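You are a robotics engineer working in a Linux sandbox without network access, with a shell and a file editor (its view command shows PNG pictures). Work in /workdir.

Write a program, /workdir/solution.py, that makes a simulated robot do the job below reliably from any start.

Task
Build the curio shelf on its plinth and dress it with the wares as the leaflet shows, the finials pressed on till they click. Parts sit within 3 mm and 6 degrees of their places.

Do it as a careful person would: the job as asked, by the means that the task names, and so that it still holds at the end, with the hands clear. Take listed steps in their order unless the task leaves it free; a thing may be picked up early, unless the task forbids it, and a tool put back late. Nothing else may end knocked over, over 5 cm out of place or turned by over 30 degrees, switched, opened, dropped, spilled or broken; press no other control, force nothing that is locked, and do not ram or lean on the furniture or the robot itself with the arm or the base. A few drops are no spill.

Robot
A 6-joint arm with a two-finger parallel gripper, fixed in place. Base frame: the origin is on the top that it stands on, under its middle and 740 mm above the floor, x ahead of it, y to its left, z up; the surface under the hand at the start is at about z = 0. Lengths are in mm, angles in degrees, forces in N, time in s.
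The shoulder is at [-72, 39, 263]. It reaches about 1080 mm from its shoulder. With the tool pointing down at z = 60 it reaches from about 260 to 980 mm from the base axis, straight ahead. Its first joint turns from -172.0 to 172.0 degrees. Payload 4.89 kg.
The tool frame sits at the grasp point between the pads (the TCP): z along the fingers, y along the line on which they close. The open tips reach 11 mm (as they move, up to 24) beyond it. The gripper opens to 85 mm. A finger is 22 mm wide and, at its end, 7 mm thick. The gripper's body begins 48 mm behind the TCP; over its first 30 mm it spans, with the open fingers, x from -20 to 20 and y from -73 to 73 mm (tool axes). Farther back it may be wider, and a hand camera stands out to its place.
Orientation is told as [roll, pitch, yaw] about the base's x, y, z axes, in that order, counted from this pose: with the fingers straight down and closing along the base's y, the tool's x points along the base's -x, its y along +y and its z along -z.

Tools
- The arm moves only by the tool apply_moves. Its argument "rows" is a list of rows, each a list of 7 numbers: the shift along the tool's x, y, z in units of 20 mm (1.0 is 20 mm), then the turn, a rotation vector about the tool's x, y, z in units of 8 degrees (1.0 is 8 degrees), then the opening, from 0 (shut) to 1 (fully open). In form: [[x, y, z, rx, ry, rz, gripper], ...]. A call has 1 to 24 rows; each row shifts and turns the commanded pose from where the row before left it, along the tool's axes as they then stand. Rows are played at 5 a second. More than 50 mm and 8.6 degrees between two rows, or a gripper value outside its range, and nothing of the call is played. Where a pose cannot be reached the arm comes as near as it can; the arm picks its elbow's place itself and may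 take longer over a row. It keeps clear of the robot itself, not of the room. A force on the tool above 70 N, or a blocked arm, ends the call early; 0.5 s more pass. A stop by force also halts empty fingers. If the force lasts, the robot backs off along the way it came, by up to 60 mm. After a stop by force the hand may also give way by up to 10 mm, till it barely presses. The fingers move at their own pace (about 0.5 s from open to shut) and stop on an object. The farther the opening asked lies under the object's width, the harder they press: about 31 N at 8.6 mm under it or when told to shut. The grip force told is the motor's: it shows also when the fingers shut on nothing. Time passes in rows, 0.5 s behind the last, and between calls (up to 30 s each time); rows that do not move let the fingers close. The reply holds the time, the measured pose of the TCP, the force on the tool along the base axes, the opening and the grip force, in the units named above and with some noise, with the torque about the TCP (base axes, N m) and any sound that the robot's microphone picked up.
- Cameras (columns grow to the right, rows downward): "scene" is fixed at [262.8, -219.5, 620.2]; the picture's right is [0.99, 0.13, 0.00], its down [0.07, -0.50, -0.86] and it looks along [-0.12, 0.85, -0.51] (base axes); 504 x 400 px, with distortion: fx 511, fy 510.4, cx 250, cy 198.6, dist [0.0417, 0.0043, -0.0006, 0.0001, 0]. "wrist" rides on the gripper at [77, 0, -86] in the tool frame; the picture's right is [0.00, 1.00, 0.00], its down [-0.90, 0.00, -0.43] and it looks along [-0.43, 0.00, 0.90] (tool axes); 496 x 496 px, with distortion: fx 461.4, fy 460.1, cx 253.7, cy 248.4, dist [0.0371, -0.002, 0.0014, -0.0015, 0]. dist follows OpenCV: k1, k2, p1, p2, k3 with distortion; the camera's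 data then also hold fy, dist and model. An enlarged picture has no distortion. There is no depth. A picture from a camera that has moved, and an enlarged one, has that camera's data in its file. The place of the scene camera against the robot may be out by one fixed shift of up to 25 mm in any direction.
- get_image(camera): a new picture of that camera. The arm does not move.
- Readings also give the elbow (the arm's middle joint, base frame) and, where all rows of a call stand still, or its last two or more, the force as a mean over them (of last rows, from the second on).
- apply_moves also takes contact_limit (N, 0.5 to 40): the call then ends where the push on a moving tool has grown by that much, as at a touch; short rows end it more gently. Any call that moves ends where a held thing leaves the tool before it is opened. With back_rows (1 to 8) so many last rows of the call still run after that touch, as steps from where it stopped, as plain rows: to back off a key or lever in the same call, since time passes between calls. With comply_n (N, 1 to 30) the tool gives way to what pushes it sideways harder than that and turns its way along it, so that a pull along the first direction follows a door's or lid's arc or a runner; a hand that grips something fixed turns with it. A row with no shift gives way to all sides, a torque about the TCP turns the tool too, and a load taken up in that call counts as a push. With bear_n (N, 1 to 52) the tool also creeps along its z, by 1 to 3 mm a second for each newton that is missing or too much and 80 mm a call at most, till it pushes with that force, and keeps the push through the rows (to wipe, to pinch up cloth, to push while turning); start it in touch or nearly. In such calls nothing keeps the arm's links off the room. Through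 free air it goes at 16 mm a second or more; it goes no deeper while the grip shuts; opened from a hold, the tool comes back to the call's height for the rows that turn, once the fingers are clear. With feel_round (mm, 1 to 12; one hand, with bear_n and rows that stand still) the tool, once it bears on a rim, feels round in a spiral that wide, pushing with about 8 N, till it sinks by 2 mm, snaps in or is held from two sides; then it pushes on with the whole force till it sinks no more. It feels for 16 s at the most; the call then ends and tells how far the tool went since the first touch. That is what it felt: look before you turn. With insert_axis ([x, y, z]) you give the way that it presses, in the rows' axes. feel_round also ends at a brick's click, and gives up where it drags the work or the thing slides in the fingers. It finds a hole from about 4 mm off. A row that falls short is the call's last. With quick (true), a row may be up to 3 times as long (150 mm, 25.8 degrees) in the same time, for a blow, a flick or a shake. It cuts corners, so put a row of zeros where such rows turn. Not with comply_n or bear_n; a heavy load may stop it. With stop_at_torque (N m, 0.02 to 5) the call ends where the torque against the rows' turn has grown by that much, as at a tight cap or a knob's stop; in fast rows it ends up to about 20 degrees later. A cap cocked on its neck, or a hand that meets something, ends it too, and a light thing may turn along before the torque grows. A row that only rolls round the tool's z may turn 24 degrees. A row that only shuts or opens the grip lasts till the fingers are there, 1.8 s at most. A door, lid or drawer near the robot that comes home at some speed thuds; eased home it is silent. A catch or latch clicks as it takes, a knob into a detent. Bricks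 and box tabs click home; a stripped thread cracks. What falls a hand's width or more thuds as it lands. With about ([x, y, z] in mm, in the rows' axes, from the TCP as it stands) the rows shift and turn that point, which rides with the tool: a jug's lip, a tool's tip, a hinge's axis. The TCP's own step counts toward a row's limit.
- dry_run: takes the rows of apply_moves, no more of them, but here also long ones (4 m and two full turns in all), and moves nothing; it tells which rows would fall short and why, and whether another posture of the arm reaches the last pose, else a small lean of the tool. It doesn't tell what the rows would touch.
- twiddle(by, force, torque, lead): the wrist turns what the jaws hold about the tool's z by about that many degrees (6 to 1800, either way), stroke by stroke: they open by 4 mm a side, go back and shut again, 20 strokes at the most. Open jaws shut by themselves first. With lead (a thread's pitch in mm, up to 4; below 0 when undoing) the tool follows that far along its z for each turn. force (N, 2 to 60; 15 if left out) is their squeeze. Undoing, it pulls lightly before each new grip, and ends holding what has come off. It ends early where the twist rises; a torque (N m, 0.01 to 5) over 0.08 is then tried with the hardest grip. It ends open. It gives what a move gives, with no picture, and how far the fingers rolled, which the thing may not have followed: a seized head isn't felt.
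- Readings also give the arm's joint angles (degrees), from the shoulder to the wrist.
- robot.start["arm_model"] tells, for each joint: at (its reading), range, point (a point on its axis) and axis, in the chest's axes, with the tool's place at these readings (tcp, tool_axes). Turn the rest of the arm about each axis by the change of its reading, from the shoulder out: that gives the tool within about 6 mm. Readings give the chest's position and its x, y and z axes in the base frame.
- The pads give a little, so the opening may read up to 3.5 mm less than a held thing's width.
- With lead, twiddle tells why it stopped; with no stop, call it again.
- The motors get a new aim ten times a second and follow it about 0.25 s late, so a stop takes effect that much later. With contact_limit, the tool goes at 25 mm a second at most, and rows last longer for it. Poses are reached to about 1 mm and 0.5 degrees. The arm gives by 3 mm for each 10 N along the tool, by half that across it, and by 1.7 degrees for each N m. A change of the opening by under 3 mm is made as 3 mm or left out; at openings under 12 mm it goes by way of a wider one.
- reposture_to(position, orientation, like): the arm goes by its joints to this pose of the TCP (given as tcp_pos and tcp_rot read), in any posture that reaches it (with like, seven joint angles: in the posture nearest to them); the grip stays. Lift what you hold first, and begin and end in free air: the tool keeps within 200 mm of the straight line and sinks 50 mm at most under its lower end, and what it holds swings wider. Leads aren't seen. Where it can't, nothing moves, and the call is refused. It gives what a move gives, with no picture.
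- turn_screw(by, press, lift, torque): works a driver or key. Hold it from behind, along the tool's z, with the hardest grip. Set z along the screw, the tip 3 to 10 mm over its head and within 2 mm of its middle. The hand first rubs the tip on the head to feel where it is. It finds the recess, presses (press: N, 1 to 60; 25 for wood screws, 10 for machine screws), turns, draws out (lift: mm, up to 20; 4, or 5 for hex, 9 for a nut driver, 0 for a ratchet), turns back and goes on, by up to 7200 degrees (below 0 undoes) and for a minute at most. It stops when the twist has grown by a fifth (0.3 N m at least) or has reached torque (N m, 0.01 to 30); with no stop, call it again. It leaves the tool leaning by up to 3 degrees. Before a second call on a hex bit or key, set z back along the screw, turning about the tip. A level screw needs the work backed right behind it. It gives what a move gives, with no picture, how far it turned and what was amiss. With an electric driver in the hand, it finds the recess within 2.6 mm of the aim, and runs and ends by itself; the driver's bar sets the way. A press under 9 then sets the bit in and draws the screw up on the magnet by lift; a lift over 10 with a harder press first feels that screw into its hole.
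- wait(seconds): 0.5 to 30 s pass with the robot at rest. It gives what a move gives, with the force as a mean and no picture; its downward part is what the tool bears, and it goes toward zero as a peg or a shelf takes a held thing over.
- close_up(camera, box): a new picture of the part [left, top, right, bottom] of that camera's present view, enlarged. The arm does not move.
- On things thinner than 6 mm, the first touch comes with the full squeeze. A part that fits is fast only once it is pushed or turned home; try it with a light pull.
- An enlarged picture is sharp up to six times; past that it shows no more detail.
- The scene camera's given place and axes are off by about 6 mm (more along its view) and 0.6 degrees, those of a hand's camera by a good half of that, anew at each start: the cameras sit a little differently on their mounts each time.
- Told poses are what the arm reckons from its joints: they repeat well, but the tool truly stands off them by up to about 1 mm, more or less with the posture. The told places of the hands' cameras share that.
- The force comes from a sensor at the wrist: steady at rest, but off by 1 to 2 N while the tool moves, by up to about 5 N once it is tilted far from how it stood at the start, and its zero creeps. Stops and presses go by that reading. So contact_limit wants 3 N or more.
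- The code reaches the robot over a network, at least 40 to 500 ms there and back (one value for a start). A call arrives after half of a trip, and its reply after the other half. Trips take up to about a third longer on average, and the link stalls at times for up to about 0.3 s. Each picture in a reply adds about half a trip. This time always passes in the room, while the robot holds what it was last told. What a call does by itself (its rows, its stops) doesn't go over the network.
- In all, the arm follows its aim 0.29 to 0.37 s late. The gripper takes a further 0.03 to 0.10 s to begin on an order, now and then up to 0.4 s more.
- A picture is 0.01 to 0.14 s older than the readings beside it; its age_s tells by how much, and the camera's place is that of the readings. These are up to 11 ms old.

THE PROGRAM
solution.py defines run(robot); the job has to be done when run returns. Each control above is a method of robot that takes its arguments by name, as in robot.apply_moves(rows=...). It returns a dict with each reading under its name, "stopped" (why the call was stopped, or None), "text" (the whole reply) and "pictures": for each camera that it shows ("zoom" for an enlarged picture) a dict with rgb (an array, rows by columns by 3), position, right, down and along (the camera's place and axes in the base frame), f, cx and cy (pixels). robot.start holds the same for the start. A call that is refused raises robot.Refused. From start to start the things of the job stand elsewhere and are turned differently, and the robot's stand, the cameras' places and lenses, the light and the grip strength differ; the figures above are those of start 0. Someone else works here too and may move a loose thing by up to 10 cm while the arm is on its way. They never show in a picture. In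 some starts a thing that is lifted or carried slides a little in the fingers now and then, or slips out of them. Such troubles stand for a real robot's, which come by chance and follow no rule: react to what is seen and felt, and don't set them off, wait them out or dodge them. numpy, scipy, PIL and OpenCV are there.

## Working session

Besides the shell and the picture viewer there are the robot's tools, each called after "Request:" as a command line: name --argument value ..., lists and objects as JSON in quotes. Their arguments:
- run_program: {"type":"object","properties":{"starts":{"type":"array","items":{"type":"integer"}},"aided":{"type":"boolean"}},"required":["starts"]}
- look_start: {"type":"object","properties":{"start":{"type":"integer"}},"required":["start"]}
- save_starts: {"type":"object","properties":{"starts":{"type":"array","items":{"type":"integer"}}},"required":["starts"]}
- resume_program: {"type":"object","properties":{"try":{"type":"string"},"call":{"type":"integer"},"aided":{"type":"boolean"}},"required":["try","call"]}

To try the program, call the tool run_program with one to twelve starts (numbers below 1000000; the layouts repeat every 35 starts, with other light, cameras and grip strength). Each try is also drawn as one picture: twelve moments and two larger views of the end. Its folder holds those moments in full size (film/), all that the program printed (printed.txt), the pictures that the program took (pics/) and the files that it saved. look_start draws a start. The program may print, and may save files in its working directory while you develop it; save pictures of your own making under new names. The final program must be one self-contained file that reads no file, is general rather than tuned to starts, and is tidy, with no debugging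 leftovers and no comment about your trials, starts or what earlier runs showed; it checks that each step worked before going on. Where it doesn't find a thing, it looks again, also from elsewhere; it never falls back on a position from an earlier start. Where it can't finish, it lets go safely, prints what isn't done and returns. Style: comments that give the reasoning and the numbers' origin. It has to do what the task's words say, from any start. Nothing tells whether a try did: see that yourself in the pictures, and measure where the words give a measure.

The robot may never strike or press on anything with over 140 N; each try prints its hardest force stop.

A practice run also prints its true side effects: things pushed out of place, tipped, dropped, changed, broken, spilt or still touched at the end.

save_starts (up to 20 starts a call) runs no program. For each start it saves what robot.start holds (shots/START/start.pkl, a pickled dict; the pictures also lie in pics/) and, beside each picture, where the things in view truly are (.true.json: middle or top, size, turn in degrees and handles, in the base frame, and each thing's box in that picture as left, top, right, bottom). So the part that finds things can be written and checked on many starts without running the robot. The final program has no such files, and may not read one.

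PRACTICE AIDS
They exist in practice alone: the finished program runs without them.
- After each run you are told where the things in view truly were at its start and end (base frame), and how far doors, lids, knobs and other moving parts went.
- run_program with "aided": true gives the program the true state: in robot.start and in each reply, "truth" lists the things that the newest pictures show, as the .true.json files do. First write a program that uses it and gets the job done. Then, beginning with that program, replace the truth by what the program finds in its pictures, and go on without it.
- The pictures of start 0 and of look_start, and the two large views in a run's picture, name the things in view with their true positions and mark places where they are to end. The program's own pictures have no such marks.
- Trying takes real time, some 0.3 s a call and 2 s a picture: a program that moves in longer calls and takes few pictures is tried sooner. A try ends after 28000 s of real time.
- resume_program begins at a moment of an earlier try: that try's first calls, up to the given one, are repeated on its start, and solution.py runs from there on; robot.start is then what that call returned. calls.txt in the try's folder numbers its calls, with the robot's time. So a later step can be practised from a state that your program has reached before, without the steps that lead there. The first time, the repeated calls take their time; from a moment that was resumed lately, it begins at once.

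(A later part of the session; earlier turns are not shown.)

```bash
cd /workdir/dev; cat e_job.py | sed -n 1,420p
```

```text
# ------------------------------------------------------------------------------------------------
# Ways to hold the parts
# ------------------------------------------------------------------------------------------------

# hold: the hand's pose in the part's frame; width: of the part between the pads; gap: of the open
# fingers; cost: what is given away next to a plain grip from above, counted in degrees of lean.
Grip = namedtuple("Grip", "cost width gap hold")

FINGER_ROOM = 16        # the fingers open this much wider than the part, half of it in tight spots
LEANS = (0, 12, -12, 24, -24, 36, -36, 45, -45, 52, -52)


def pinches(shape, T):
    """Where a part at pose T can be pinched: where it is widest, above its middle of weight.

    Each is a cost, a point and the line between the pads (in the part's frame), the part's width
    there, and how far up the pads the point should lie.
    """
    if shape in BOARDS:
        end = shape.high[0] - 13
        return [(0.7 * abs(x), (x, 0, 5), Y, 58, 8) for x in (0, 20, -20, 40, -40, end, -end)]
    if shape in UPRIGHTS:
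        top = shape.high[2] - 22
        # One that has fallen may also be taken farther down, or by its faces.
        return [(0, (0, 0, top), Y, 58, 19)] + ([] if T[2, 2] > 0.995 else (
            [(15, (0, 0, z), Y, 58, 19) for z in (top + 10, shape.middle[2], 13)]
            + [(15, (0, y, top + 3), X, 10, 8) for y in (-19, 0, 19)]))
    if shape is TEAPOT:
        return [(0.3 * abs(a), (0, 0, 24), carry(turn(Z, a), Y), 63, 17) for a in (0, 18, -18, 35, -35)]
    standing, fallen = (((25.8, 48, 19), (19, 46.5, 19)) if shape in CUPS else
                        ((47.5, 47, 18),) * 2 if shape is VASE else
                        ((21, 10, 6), (7.5, 34, 8)) if shape is LID else ((12, 15, 8), (17, 15, 8)))
    height, width, inset = standing if is_upright(T) else fallen
    if is_spun(shape, T):
        return [(0, height * Z, across, width, inset) for across in ring(1, 0, 18)[:9]]
    level = unit(cross(T[2, :3], Z))
    found = [(0, height * Z, level, width, inset)]
    if shape is FINIAL:     # also end to end, or askew: the pads then turn it their way
        found += [(cost, shape.middle, carry(turn(T[2, :3], a), level), width, 6)
                  for cost, a, width in ((20, 90, 23), (40, 28, 15), (40, -28, 15))]
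    return found


def squared(shape, T, tool):
    """The pose of a part at T once the pads have shut on it."""
    if shape is not FINIAL or is_upright(T):
        return T
    middle, askew = pose(carry(T, shape.middle)), heading(T[:3, 2]) - heading(tool[:3, 1])
    return middle @ turn(Z, 45 - (askew + 45) % 90) @ inverse(middle) @ T


def grips(shape, T):
    """The grips from above on a part at pose T."""
    # The fingertips keep 1.5 mm above the table, or above the lid's dome.
    floor = max(0, carry(T, shape.corners)[:, 2].min()) + (13.5 if shape is LID and is_upright(T) else 1.5)
    # A flat part that leans has no table right under it, so shallower grips are needed to lay it down.
    depths = (1,) if shape.round or np.abs(T[2, :3]).max() > 0.995 else (1, 0.4, 0.1)
    # A ware that has fallen may lie close to something; it can be taken off the pads' middle too.
    asides = (0, 7, -7) if shape.round and abs(T[2, 2] - usual_rest(shape)[2, 2]) > 0.02 else (0,)
    for (cost, point, across, width, inset), depth, off in itertools.product(pinches(shape, T), depths, asides):
        point, across, inset = carry(T, point), T[:3, :3] @ across, depth * inset
        for side, lean in itertools.product((1, -1), LEANS if abs(across[2]) < 0.72 else ()):
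            x = unit(cross(side * across, -Z))
            steepest = pose(point, np.column_stack([x, side * across, cross(x, side * across)]))
            # Where that is too low, the point is taken nearer to the pad's lowest corner.
            sin, cos = np.sin(np.radians(lean)), np.cos(np.radians(lean))
            share = min(1, (point[2] - floor) / (inset * cos + 11 * abs(sin)))
            aside = np.clip(11 * (1 - share) * np.sign(lean) + off, -11, 11)
            tool = steepest @ turn(Y, lean) @ shift(aside, 0, share * inset - finger_reach(width))
            for extra, gap in ((0, width + FINGER_ROOM), (15, width + FINGER_ROOM // 2)):
                if clearance(hand_skin(round(gap)), [(shape, inverse(tool) @ T)], 1) > 0.5:
                    yield Grip(cost + extra + 20 * (1 - depth) + 3 * abs(off), width, round(gap), inverse(T) @ tool)


def touches(shape, T):
    """Poses in which the shut fingertips rest on a flat part at pose T, the plainest first."""
    body = carry(T, shape.solids[0])
    up = max(np.vstack([T[:3, :3].T, -T[:3, :3].T]), key=lambda normal: normal[2])
    face = body[np.argsort(body @ up)[4:]]
    points = {tuple((0.4 * (a + b) + 0.2 * face.mean(0)).round(1)) for a in face for b in face}
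    tools = [hand_pose(point, yaw, lean) @ shift(11 * np.sign(lean), 0, -finger_reach(0))
             for point in points for yaw in range(0, 360, 30) for lean in LEANS[:9]]
    return sorted(tools, key=lambda U: awkwardness(U) + 0.2 * np.linalg.norm(U[:3, 3] - face.mean(0)))


def pushes(shape, T, way):
    """Yields poses in which the shut fingers stand behind a part at pose T, to push it that way."""
    skin, middle = carry(T, shape.skin), carry(T, shape.middle)
    behind = middle - way * (((middle - skin) @ way).max() + 8)
    # Low down a push tips nothing over; higher up the fingers can stand over the plinth or the rack.
    heights = [z for z in (3, 0.45 * skin[:, 2].max(), 26) if 3 <= z < skin[:, 2].max() - 3]
    tools = [hand_pose((*behind[:2], z), heading(way) + yaw, lean) @ shift(11 * np.sign(lean), 0, -finger_reach(0))
             for z in heights for yaw in range(0, 360, 45) for lean in LEANS[:9]]
    for tool in sorted(tools, key=lambda U: awkwardness(U) + U[2, 3]):
        for back in range(0, 40, 4):
            U = shift(*-back * way) @ tool
            if clearance(np.vstack([carry(raised(U, h), hand_skin(0)) for h in (0, 12, 24)]), [(shape, T)], 6) > 4:
                yield U, back + 8
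                break


def lean_of(tool):
    return np.degrees(np.arccos(min(-tool[2, 2], 1)))


def awkwardness(tool):
    """Least roll at the wrist keeps the camera on the robot's side, and the moves short."""
    return lean_of(tool) / 2 + 3 * abs(posture(tool)[5])


def drawn_back(tool, shape, T):
    """The pose from which to go for a grip: the fingertips 25 mm clear of the part, 55 at least."""
    top = -carry(inverse(tool) @ T, shape.corners)[:, 2].min()
    return tool @ shift(0, 0, -np.clip(top + 45, 55, 85))


def entry_depth(shape):
    """How far above its seat a part first meets what guides it in."""
    return (9 if shape in BOARDS + UPRIGHTS else PIN_HEIGHT if shape is FINIAL
            else 8.5 if shape is LID else RECESS_DEPTH)


# ------------------------------------------------------------------------------------------------
# The job
# ------------------------------------------------------------------------------------------------

ATTEMPTS = 10           # for each part, the moves that only turn it or put it aside included


class Job(Bench):
    """Plans, takes and places the parts, one after another."""

    def __init__(self, arm):
        super().__init__(arm)
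        self.taken = None   # the grip last taken
        self.tried = []     # the hand's poses in the grips taken so far on the present part

    # ---- Planning

    def grip_room(self, part, grip, T):
        """The least room for the hand at a grip on the part at pose T, and on its ways in and out."""
        tool = T @ grip.hold
        if min(carry(tool, hand_skin(round(gap)))[:, 2].min() for gap in (grip.gap, grip.width)) < 0.5:
            return -np.inf
        poses = [tool, *line(tool, drawn_back(tool, part.shape, T), 25), raised(tool, 30)]
        slack = min(arm_at(U)[1] for U in poses)
        if slack < 3:
            return -np.inf
        obstacles = self.obstacles(part)
        # Nor may the fingers catch a neighbour as they shut.
        return min(slack - 1, hand_clearance(poses, grip.gap, obstacles),
                   clearance(carry(tool, hand_skin(round(grip.width))), obstacles, 9) + 1)

    def grip_has_ways(self, part, grip, T):
        """Whether the hand can come and go at a grip on the part at pose T, with and without it."""
        tool, obstacles = T @ grip.hold, self.obstacles(part)
        load = carry(inverse(grip.hold), part.shape.skin)
        return (self.has_way(raised(tool, 30), grip.width, load, obstacles) and self.has_way(
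            drawn_back(tool, part.shape, T), grip.gap, NO_LOAD, obstacles + [(part.shape, T)]))

    def best_move(self, part, start, goals, steepest=55, accept=lambda goal: True):
        """The best grip that takes the part from start to one of the goals, and that goal; or None.

        A start of None stands for the grip in which the part is held now.
        """
        choice = ([self.taken._replace(cost=0, hold=inverse(self.grip))] if start is None
                  else list(grips(part.shape, start)))
        places = [*goals, start]

        @functools.cache
        def drawback(g, p):
            """What a tight or hidden place adds to the cost."""
            room = self.grip_room(part, choice[g], places[p])
            return np.inf if room < 2 else 2 * max(0, 9 - room) + 40 * (
                1 - self.sight(part, places[p], places[p] @ choice[g].hold))

        @functools.cache
        def has_ways(g, p):
            return self.grip_has_ways(part, choice[g], places[p])

        options = []
        for g, grip in enumerate(choice):
            cost = grip.cost
            if start is not None:
                tool = start @ grip.hold
                tries = sum(np.linalg.norm(difference(T, tool)) < 22 for T in self.tried)
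                cost += awkwardness(tool) + 40 * tries if tries < 3 else np.inf
            options += [(cost + awkwardness(goal @ grip.hold), g, p) for p, goal in enumerate(goals)
                        if lean_of(goal @ grip.hold) < steepest]
        best, least_cost = None, np.inf
        for cost, g, p in sorted(options):
            ends = [p] if start is None else [-1, p]
            for end in ends:
                cost += drawback(g, end) if cost < least_cost else 0
            if cost < least_cost and all(has_ways(g, end) for end in ends) and accept(goals[p]):
                best, least_cost = (choice[g], goals[p]), cost
        return best

    def move_home(self, part, start):
        # A finial is pressed on along the fingers, so it has to be stood up first.
        steepest = 30 if part.shape is FINIAL else 55
        return self.best_move(part, start, like_poses(part.shape, self.seat(part)), steepest)

    def parking(self, part, rest):
        """Lists of poses in which the part could be put down so, the better lists first."""
        if part.shape in UPRIGHTS and is_upright(rest):     # a tenon is too thin to stand on
            return [like_poses(part.shape, part.stand)]
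        obstacles = self.obstacles(part)
        return [[T for T in (shift(*spot) @ turn(Z, yaw) @ rest for yaw in range(0, 360, 30))
                 if clearance(carry(T, part.shape.skin), obstacles) > 10] for spot in self.free_spots(part)]

    def move_aside(self, part, start, turns=1):
        """A move to a free spot from where the part can go home, or be stood up first; or None."""
        (axis, tilt), (lying, rolling) = tilt_of(part.shape, start), tilts(part.shape)
        ways = [np.eye(4)] if turns or tilt > 5 else []
        if rolling and tilt > rolling + 20:
            ways += [resting(part.shape, axis, rolling)]
            ways += [resting(part.shape, -axis, rolling)] * int(tilt > 170)
        if turns and tilt > (5 if part.shape in UPRIGHTS else lying - 20):
            ways += [resting(part.shape, axis, lying)]
        known = {}

        def leads_on(goal):
            if rolling and abs(tilt_of(part.shape, goal)[1] - rolling) < 1:
                return True
            key = tuple(goal[:3, 3 if is_spun(part.shape, goal) else slice(None)].round(1).flat)
            if key not in known:
                with self.imagining(self.ahead_of(part)):
                    known[key] = self.move_home(part, goal) or self.move_aside(part, goal, 0)
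            return known[key]
        for goals in (goals for rest in ways for goals in self.parking(part, rest)):
            move = self.best_move(part, start, goals, accept=leads_on)
            if move:
                return move
        return None

    @contextlib.contextmanager
    def imagining(self, placed=(), gone=()):
        """Plans as if some parts were in their places already, and others out of the way."""
        before = [(p, p.pose, p.done) for p in (*placed, *gone)]
        for p in placed:
            p.pose, p.done = self.plinth.pose @ p.place, True
        for p in gone:
            p.pose = None
        yield
        for p, T, done in before:
            p.pose, p.done = T, done

    def ahead_of(self, part):
        return [p for p in self.parts[:self.parts.index(part)] if not p.done]

    def best_room(self, part, T):
        """The most room that any grip has on the part at pose T; 5 mm are as good as more."""
        most = 0
        for grip in grips(part.shape, T):
            room = min(5, self.grip_room(part, grip, T))
            if room > max(most, 2) and self.grip_has_ways(part, grip, T):
                most = room
                if most == 5:
                    break
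        return most

    def best_slide(self, part):
        """How to draw or push a part over the table to where it can be taken, as a function; or None."""
        shape, obstacles = part.shape, self.obstacles(part)
        if part not in self.loose():
            return None

        def has_room(poses):
            return min(arm_at(T)[1] for T in poses) > 4 and hand_clearance(poses, 0, obstacles) > 3

        def has_path(T, by):
            ends = [raised(U, 30) for U in (T, shift(*by) @ T)]
            return (has_room([T]) and has_room(line(T, shift(*by) @ T, 15) + ends)
                    and all(self.has_way(U, 0, NO_LOAD, obstacles) for U in ends))
        on_top = [T for T in (touches(shape, part.pose) if shape in BOARDS + UPRIGHTS else ())
                  if has_room([T, raised(T, 30)]) and clearance(carry(T, hand_skin(0)), [(shape, part.pose)]) > -1]
        skin = carry(part.pose, shape.skin)
        least = min(clearance(skin, obstacles), 6) - 1
        for length, way in itertools.product((25, 45, 70, 100, 140, 190), ring(1, 0, 18)):
            by = length * way
            goal = shift(*by) @ part.pose
            if (inside(self.outline, goal[:3, 3]) > 40
                    and all(clearance(skin + s, obstacles) > least for s in np.linspace(0, by, 20))
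                    and self.best_room(part, goal) == 5):
                for T in on_top:
                    if has_path(T, by):
                        return functools.partial(self.draw, part, T, by)
                for T, slack in pushes(shape, part.pose, way):
                    if has_path(T, by + slack * way):
                        return functools.partial(self.push, part, T, by + slack * way, goal)
        return None

    def blockers(self, part):
        """The one or two loose neighbours without which the part could be taken or slid."""
        skin = carry(part.pose, part.shape.skin)
        near = sorted((p for p in self.loose() if p is not part),
                      key=lambda p: cdist(skin, carry(p.pose, p.shape.skin)).min())[:3]
        for gone in itertools.chain(*(itertools.combinations(near, count) for count in (1, 2))):
            with self.imagining(gone=gone):
                freed = self.best_room(part, part.pose) or self.best_slide(part)
            if freed:
                return gone
        return ()

    def next_step(self, part):
        """What is to be done for the part now, as a function to call; or None."""
        if self.ahead_of(part):
            # The outstretched arm lies low, so the shelf may come to stand between it and a far part.
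            with self.imagining(self.ahead_of(part)):
                later = self.best_room(part, part.pose)
            if later == 5 or later and later > self.best_room(part, part.pose) - 1:
                return None
        elif move := self.move_home(part, part.pose):
            return functools.partial(self.bring, part, *move, self.put_home)
        if move := self.move_aside(part, part.pose):
            return functools.partial(self.bring, part, *move, self.put_aside)
        room = self.best_room(part, part.pose)
        if room < 5 and (slide := self.best_slide(part)):
            return slide
        for other in () if room else self.blockers(part):
            if move := self.move_aside(other, other.pose):
                return functools.partial(self.bring, other, *move, self.put_aside)
        return None

    # ---- Keeping track

    def refit(self, part, view, least=GOOD_MERIT):
        """Updates the pose of a part at rest from a picture; False if it isn't where it should be."""
        T, shape = part.pose, part.shape
        found = track(view, shape, T, lambda slide: on_level(
            T, 0.7, 0.3, 1.5 * slide, np.degrees(1.5 * slide / shape.radius)), self.things(part))
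        dbg(' refit',part.name,difference(T,found.pose),*found[1:])
        if merit(found) > GOOD_MERIT:
            part.pose = nearest_like(shape, found.pose, T)
        return merit(found) > least or found.seen < 40

    def confirm(self, part, least):
        """Takes a new look at the part that the hand is going for: someone may have moved it."""
        if not self.refit(part, self.arm.look(part.shape, part.pose), least):
            part.lose()
            raise Trouble(f"the {part.name} isn't where it was")

    def see_held(self, view):
        """Updates how the held part sits in the fingers: it may have sagged, or swung between the pads."""
        part, pads = self.held, view.tool @ shift(0, 0, 8)
        T, farthest = view.tool @ self.grip, 50 if self.arm.gap < self.taken.width - 6 else 15
        rivals = [raised(pads @ turn(Y, swing) @ inverse(pads) @ T, -sag)
                  for sag in range(0, farthest, 7) for swing in (0, -12, 12) if sag or swing]
        found = track(view, part.shape, T, lambda slide: in_fingers(part.shape, self.grip, 0.8 * slide),
                      self.things(part), rivals)
        dbg(' held',difference(T,found.pose),*found[1:])
        if found.seen < 15:
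            return
        if found.support < 0.35:
            raise Trouble(f"the {part.name} doesn't show in the fingers as it should")
        self.grip = inverse(view.tool) @ found.pose

    def see_shelf(self, view):
        """Updates the pose of the plinth, and of all that stands on it, from its woodwork."""
        built = [self.plinth] + [p for p in self.parts if p.done]
        wood = [p for p in built if p.shape in (PLINTH, *BOARDS, *UPRIGHTS)]
        T = self.plinth.pose
        found = track(view, joined([(p.shape, p.place) for p in wood]), T,
                      lambda slide: on_level(T, 0.5, 0.05, slide, 0.4 * slide), self.things(*wood))
        dbg(' shelf',difference(T,found.pose),*found[1:])
        if found.seen < 150:        # a board in the hand can hide nearly all of it
            return
        if merit(found) < 0.35:
            raise Trouble("the shelf isn't where it was")
        for p in built:
            p.pose = found.pose @ inverse(T) @ p.pose

    def seat(self, part, view=None):
        """The pose at which the part belongs, on what bears it as the picture shows that."""
        if view:
            self.see_shelf(view)
        bearers = [p for p in self.parts if p.done and p.place[2, 3] < part.place[2, 3]
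                   and p.shape in (*BOARDS, TEAPOT)]
        if part.shape in BOARDS or not bearers:
            return self.plinth.pose @ part.place
        bearer = bearers[-1]
        if view:
            found = fit([view], bearer.shape, bearer.pose, (1, 1, 0.4, 0.1, 0.1, 0.5),
                        self.things(bearer), 2)
            dbg(' bearer',difference(bearer.pose,found.pose),*found[1:])
            bearer.pose = found.pose if merit(found) > GOOD_MERIT else bearer.pose
        T = bearer.pose @ inverse(bearer.place) @ part.place
        return flat(T, T[2, 3])

    def look_round(self, part):
        """Makes sure that the part, and all that could have been put beside it, lie where they did."""
        if not self.face(carry(part.pose, part.shape.middle), 400):
            return
        view = self.arm.look()
        for p in [p for p in self.loose() if apart(p.pose, part.pose) < 250]:
            if not self.refit(p, view):
                close = self.inspect(p, p.pose)
                if merit(close) > GOOD_MERIT:
                    p.pose = close.pose
                else:
                    p.lose()

    # ---- Taking

    def take(self, part, grip):
        arm, shape = self.arm, part.shape
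        tool = part.pose @ grip.hold
        self.tried.append(tool)
        arm.opening = grip.gap
        self.travel(drawn_back(tool, shape, part.pose), [tool, raised(tool, 30)])
        self.confirm(part, GOOD_MERIT)
        tool = part.pose @ grip.hold
        back = drawn_back(tool, shape, part.pose)
        self.follow(line(arm.aim, back, 10) + line(back, tool @ shift(0, 0, -45), 15))
        if self.move(tool, 4, contact_limit=5):
            raise Trouble(f"the fingers met something on their way to the {part.name}")
        self.confirm(part, 0.1)     # the hand now shades the part, so a poor fit means little
        dbg(' at grip',difference(part.pose@grip.hold,arm.tool))
        if apart(part.pose @ grip.hold, arm.tool) > 1.5:
```

```bash
cd /workdir/dev; sed -n 420,745p e_job.py
```

```text
        if apart(part.pose @ grip.hold, arm.tool) > 1.5:
            self.move(part.pose @ grip.hold, 2, contact_limit=5)
        arm.set_fingers(0)
        dbg(' gap',arm.gap,grip.width,arm.force)
        # The pads give by up to 3.5 mm.
        if not -5 < arm.gap - grip.width < 3:
            arm.set_fingers(grip.gap)
            raise Trouble(f"the fingers didn't close on the {part.name} as they should")
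        self.held, self.taken, part.refound = part, grip, False
        self.grip = inverse(arm.tool) @ squared(shape, part.pose, arm.tool)
        if part.stand is not None and apart(part.pose, part.stand) < 10:
            part.stand = part.pose
        # Slowly while a tenon or a rim may still catch.
        out, clear = raised(arm.aim, 12), raised(arm.aim, 30)
        self.follow(line(arm.aim, out, 3) + line(out, clear, 9) + [clear])
        self.see_held(arm.look(shape, arm.tool @ self.grip))

    def reach_for(self, part, tool, by):
        """Brings the shut fingers to pose tool, as it stands to the part, ready to go on by a shift."""
        touch, height = inverse(part.pose) @ tool, max(30, carry(part.pose, part.shape.corners)[:, 2].max() - tool[2, 3])
        dbg('== slide',part.name,part.pose[:3,3],tool[:3,3],by,np.degrees(posture(tool)[3:]).round())
        self.arm.opening = 0
        self.travel(raised(tool, height), [tool, shift(*by) @ tool])
        self.confirm(part, GOOD_MERIT)
        tool = part.pose @ touch
        if self.move(tool, 5, contact_limit=5):
            raise Trouble(f"the fingers met something on their way to the {part.name}")
        return tool

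    def push(self, part, tool, by, goal):
        """Pushes a part over the table with the side of the fingers. It may turn or roll as it goes."""
        tool = self.reach_for(part, tool, by)
        self.move(shift(*by) @ tool, 4, contact_limit=6)
        part.pose = goal
        self.move(pose(30 * Z - 4 * unit(by)) @ self.arm.aim, 5)
        part.lose()

    def draw(self, part, tool, by):
        """Draws a flat part over the table with the fingertips: rubber holds wood better than wood does."""
        arm, height = self.arm, 3
        tool = raised(self.reach_for(part, raised(tool, height), by), -height)
        rest = arm.force
        for T in [tool] * 5 + line(tool, shift(*by) @ tool, 5):
            push = arm.force - rest
            dbg('  slide',height,(arm.tool-tool)[:3,3],push)
            height += np.clip(0.2 * (push[2] - 7), -2, 1)       # 7 N; the arm gives 0.3 mm for each
            if np.hypot(*push[:2]) > 10 or self.follow([raised(T, height)]):
                break
        part.pose = shift(*(arm.tool - tool)[:2, 3], 0) @ part.pose
        self.move(raised(arm.aim, 30 - height), 5)

    # ---- Placing

    def line_up(self, locate, height):
        """Brings the held part to height mm over the pose that locate(view) gives it.

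        Returns the hand's pose that seats it. Part and seat are measured in the same picture,
        so the errors of camera and arm drop out.
        """
        for look in range(4):
            view = self.arm.look()
            self.see_held(view)
            now = view.tool @ self.grip
            seat = nearest_like(self.held.shape, locate(view), now)
            tool, miss = seat @ inverse(self.grip), difference(raised(seat, height), now)
            dbg(' miss',miss)
            # The hand itself comes to rest up to 0.7 mm off its aim.
            if look and np.hypot(*miss[:2]) < 1 and np.abs(miss[3:]).max() < 0.8:
                break
            if self.room([raised(tool, height)]) < 0:
                raise Trouble(f"the {self.held.name} has slid too far in the fingers")
            self.follow(line(self.arm.aim, raised(tool, height), 6, 3) + [raised(tool, height)])
        return tool

    def feel_down(self, tool, seated):
        """Lowers the hand to pose tool by feel, giving way where a chamfer leads the part aside.

        Returns whether it got to under seated mm from there. Some 5 N on a board's free end would
        tip it up, so the push is kept under 4 N; the arm gives by about 0.3 mm for each newton.
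        """
        arm, heights = self.arm, []
        self.follow([arm.aim] * 3)
        rest = arm.force
        while len(heights) < 6 or heights[-6] - heights[-1] > 0.5:
            push = arm.force - rest
            heights.append(arm.tool[2, 3] - tool[2, 3])
            if push[2]>1 or np.hypot(*push[:2])>.6: dbg('  feel',heights[-1],tool[:3,:3].T@(arm.tool-tool)[:3,3],tool[:3,:3].T@push)
            if heights[-1] < -1 or heights[-1] < seated and push[2] > 2:
                break
            aside = np.clip(0.35 * push[:2], -0.6, 0.6) * (np.hypot(*push[:2]) > 0.5)
            self.follow([shift(*aside, np.clip(0.4 * (push[2] - 3.8), -1.2, 0.5)) @ arm.aim] * 3)
        dbg(' down',heights[-1],difference(tool,arm.tool),arm.force-rest,len(heights))
        return heights[-1] < seated

    def lower(self, locate):
        """Lets the held part down into its seat; where it catches, again a little to one side."""
        part = self.held
        above = entry_depth(part.shape) + 3
        for dx, dy in ((0, 0), (0, 0), (2, 0), (-2, 0), (0, 2), (0, -2)):
            tool = self.line_up(locate, above) @ self.grip @ shift(dx, dy, 0) @ inverse(self.grip)
            self.move(raised(tool, above), 3)
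            # A finial's last millimetres need the firm push.
            if self.feel_down(tool, 4 if part.shape is FINIAL else 2):
                return
            self.move(raised(self.arm.aim, 10), 3)
        raise Trouble(f"the {part.name} doesn't go into its place")

    def press(self, part, offset):
        """Presses a finial onto its pin with one fingertip, and returns whether it clicked.

        It stands outside the uprights, where a push of 8 N tips the boards up. So the hand is
        rolled till the other fingertip hangs 3 mm over the top board's middle, to hold that down.
        A push beside the axis would cant the finial and jam it, and a rolled fingertip bears with
        its inner edge: that edge is put on the axis, or offset mm outside it.
        """
        arm, top = self.arm, carry(part.pose, FINIAL.high * Z)
        outward = heading(self.plinth.pose[:3, 0] * (part.place[0, 3] + 20))
        roll = np.degrees(np.arcsin((FINIAL.high[2] + RECESS_DEPTH - 3) / (FULL_GAP + 7.5)))
        tools = [hand_pose(top, outward - 90 * side) @ turn(X, -side * roll)
                 @ shift(0, side * (offset - FULL_GAP / 2), -finger_reach(FULL_GAP)) for side in (1, -1)]
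        arm.set_fingers(FULL_GAP)
        tool = min(tools, key=lambda T: abs(posture(T)[5]) + 10 * (self.room([raised(T, 15)]) < 5))
        self.travel(raised(tool, 25), [tool])
        self.move(raised(tool, 3), 6, contact_limit=5)
        fingertip, clicks, rest = carry(inverse(tool), top), arm.clicks, arm.force[2]
        # Each step adds some 2.5 N; the click takes about 14 on the finial, and both tips share the push.
        for _ in range(30):
            # The arm gives sideways too: keep over the pin.
            stray = (top - carry(arm.tool, fingertip))[:2]
            self.follow([shift(*0.6 * stray, -1.5) @ arm.aim])
            if arm.clicks > clicks or arm.force[2] - rest > 42:
                break
        dbg(' press',offset,arm.force[2]-rest,arm.clicks-clicks)
        self.follow(line(arm.aim, raised(tool, 3), 1.5) + line(raised(tool, 3), raised(tool, 30), 9))
        return arm.clicks > clicks

    def let_go(self):
        """Opens the fingers and draws them back along their own line."""
        arm, part = self.arm, self.held
        part.pose, self.held = arm.tool @ self.grip, None
        arm.set_fingers(self.taken.gap)
        self.move(drawn_back(arm.aim, part.shape, part.pose), 10)

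    def put_home(self, part, goal):
        """Puts the held part in its place on the shelf, and checks that it sits there."""
        arm, shape = self.arm, part.shape
        hover = raised(goal @ inverse(self.grip), entry_depth(shape) + SAG + 8)
        if shape in BOARDS:
            # A board hides what is under it, so the shelf is measured from beside it.
            self.travel(max((hover @ shift(0, y, 0) for y in (-60, 60)), key=lambda T: self.room([T])))
            view = arm.look()
            self.see_held(view)
            self.see_shelf(view)
            seat = nearest_like(shape, self.seat(part), goal)
            self.move(raised(seat, entry_depth(shape) + SAG + 8) @ inverse(self.grip), 15)
        else:
            self.travel(hover)
        self.lower(lambda view: self.seat(part, view))
        self.let_go()

        view = arm.look()
        seat, spin = self.seat(part, view), 7 if shape is TEAPOT else 2
        found = track(view, shape, seat, lambda slide: on_level(seat, slide, slide, 2 * slide, spin * slide),
                      self.things(part), [seat @ turn(axis, 9) for axis in (X, -X, Y, -Y)])
        part.pose = nearest_like(shape, found.pose, seat)
        dbg(' placed',difference(seat, part.pose),*found[1:])
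        if merit(found) < 0.3 or not self.sits_well(part):
            part.lose()
            raise Trouble(f"the {part.name} doesn't seem to sit well")
        self.finish(part)

    def sits_well(self, part):
        seat = self.seat(part)
        miss = np.abs(difference(seat, nearest_like(part.shape, part.pose, seat)))
        if part.shape in BOARDS + UPRIGHTS:     # slots leave no choice of place, but a tenon may catch
            return np.hypot(*miss[:2]) < 3 and miss[2] < 2 and miss[3:].max() < 1.5
        if part.shape is LID:       # so does the teapot's mouth; caught on its rim the lid leans by 11 degrees
            return np.hypot(*miss[:2]) < 3.5 and miss[2] < 2.5 and miss[3:].max() < 7
        return np.hypot(*miss[:2]) < 2 and miss[2] < 3 and miss[3:].max() < 3.5

    def finish(self, part):
        """Marks a part that sits in its place as done; a finial only once it has clicked."""
        part.pose, part.refound = nearest_like(part.shape, part.pose, self.seat(part)), False
        if part.shape is FINIAL:
            part.pose = self.seat(part)
            if not any(self.press(part, offset) for offset in (0.3, 1.5, -1)):
                raise Trouble(f"the {part.name} didn't click")
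        part.done = True

    def put_aside(self, part, goal):
        """Puts the held part down at a pose on the table, or in the rack."""
        arm = self.arm
        self.travel(raised(goal @ inverse(self.grip), 45))
        if goal[2, 3] > 10 and part.shape in UPRIGHTS:
            self.lower(lambda view: goal)
        else:
            with contextlib.suppress(Trouble):      # however it sits, the touch will tell
                self.see_held(arm.look(part.shape, arm.tool @ self.grip))
            tool = nearest_like(part.shape, goal, arm.aim @ self.grip) @ inverse(self.grip)
            self.follow(line(arm.aim, raised(tool, 6), 4) + line(raised(tool, 6), raised(tool, -2), 1.5),
                        contact_limit=4)
            dbg(' aside',difference(tool,self.arm.tool),self.arm.force)
        self.let_go()
        part.pose = nearest_like(part.shape, goal, part.pose)
        if not self.refit(part, arm.look(part.shape, part.pose)):
            part.lose()

    def put_down(self):
        """Rids the hand of the part that it holds, standing it up if that can be done."""
        part = self.held
        with contextlib.suppress(Trouble):
            self.see_held(self.arm.look())
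        axis = tilt_of(part.shape, self.arm.tool @ self.grip)[0]
        for rest in (np.eye(4), resting(part.shape, axis, tilts(part.shape)[0])):
            for goals in self.parking(part, rest):
                move = self.best_move(part, None, goals, 62)
                if move:
                    with contextlib.suppress(Trouble):
                        self.put_aside(part, move[1])
                    if not self.held:
                        return
                    self.back_off()
        raise Trouble(f"there is no place to put down the {part.name}")

    def back_off(self):
        """Draws the hand out of whatever it was doing: a load straight up, bare fingers along their line."""
        aim = self.arm.aim
        self.move(raised(aim, 20) if self.held else aim @ shift(0, 0, -45), 5, contact_limit=15)

    # ---- The whole

    def bring(self, part, grip, goal, put):
        dbg('==',part.name,put.__name__,part.pose[:3,3],goal[:3,3],np.degrees(posture(part.pose@grip.hold)[3:]).round(),np.degrees(posture(goal@grip.hold)[3:]).round())
        self.take(part, grip)
        put(part, goal)

    def advance(self, part):
        """One try at getting the part into its place, or to where it can be taken better."""
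        if self.held:
            self.put_down()
        if part in self.loose():
            self.look_round(part)
        # The part that is due gets a second search; the others may yet turn up.
        while lost := [p for p in self.parts if p.pose is None and p.searches < 1 + (p is part)]:
            self.find_again(lost[0])
        due = not self.ahead_of(part)
        if part.pose is None:
            if due:
                raise DeadEnd(f"the {part.name} is not to be seen")
        elif part.refound and due and self.sits_well(part):
            self.finish(part)
        elif step := self.next_step(part):
            step()
        elif due and part.refound:
            raise DeadEnd(f"there is no way to take the {part.name}")
        elif due:
            part.lose()
            raise Trouble(f"the {part.name} needs a closer look")

    def work_on(self, part, finished, attempts):
        """Tries so often at most to get on with the part, till finished() is true."""
        self.tried = []
        for _ in range(attempts):
            if finished():
                return
            dbgsnap(self)
            try:
                self.advance(part)
            except Trouble as trouble:
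                dbg('TROUBLE',trouble)
                print(f"Trying again: {trouble}.")
                with contextlib.suppress(Trouble):
                    self.back_off()

    def needs_help(self, part):
        """Whether something has to be done now for a part that is due later."""
        return self.held or (not part.searches if part.pose is None else self.next_step(part))

    def inspect_shelf(self):
        """Looks into the finished shelf from its front and its back."""
        middle = carry(self.plinth.pose, 110 * Z)
        front = heading(self.plinth.pose[:3, 1]) - heading(middle - WAIST)
        views = [self.arm.look() for yaw in (front, front + 180)
                 if self.face(middle, 400, yaw + np.array([0, 25, -25, 50, -50]), (-35, -20, 0))]
        dbg('inspect',len(views))
        for part in self.upset(self.parts, views):
            dbg('UPSET',part.name)
            part.lose()

    def build(self):
        # A part that has been upset is due again, so there may be more rounds than parts.
        for _ in range(len(self.parts) + 8):
            part = next((p for p in self.parts if not p.done), None)
            if part is None:
                return
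            for later in self.loose():
                self.work_on(later, lambda: later is part or not self.needs_help(later), 5)
            self.work_on(part, lambda: part.done or self.ahead_of(part), ATTEMPTS)
            if not (part.done or self.ahead_of(part)):
                raise DeadEnd(f"the {part.name} couldn't be put in its place")
            if all(p.done for p in self.parts):
                self.inspect_shelf()

    def withdraw(self):
        """Leaves the hand empty and high up."""
        with contextlib.suppress(Trouble):
            if self.held:
                self.put_down()
        with contextlib.suppress(Trouble):
            if self.held:       # for want of a better place, on whatever is under it
                self.move(raised(self.arm.aim, -self.arm.aim[2, 3]), 5, contact_limit=4)
                self.let_go()
        with contextlib.suppress(Trouble):
            self.travel(hand_pose(self.point(500, 430), self.bearing))


def run(robot):
    job = Job(Arm(robot))
    try:
        job.survey()
        job.build()
    except DeadEnd as reason:
        print(f"Stopping: {reason}.")
    job.withdraw()
    missing = [p.name for p in job.parts if not p.done]
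    print(f"Not in place: {', '.join(missing)}." if missing else "The shelf is built and dressed.")
```

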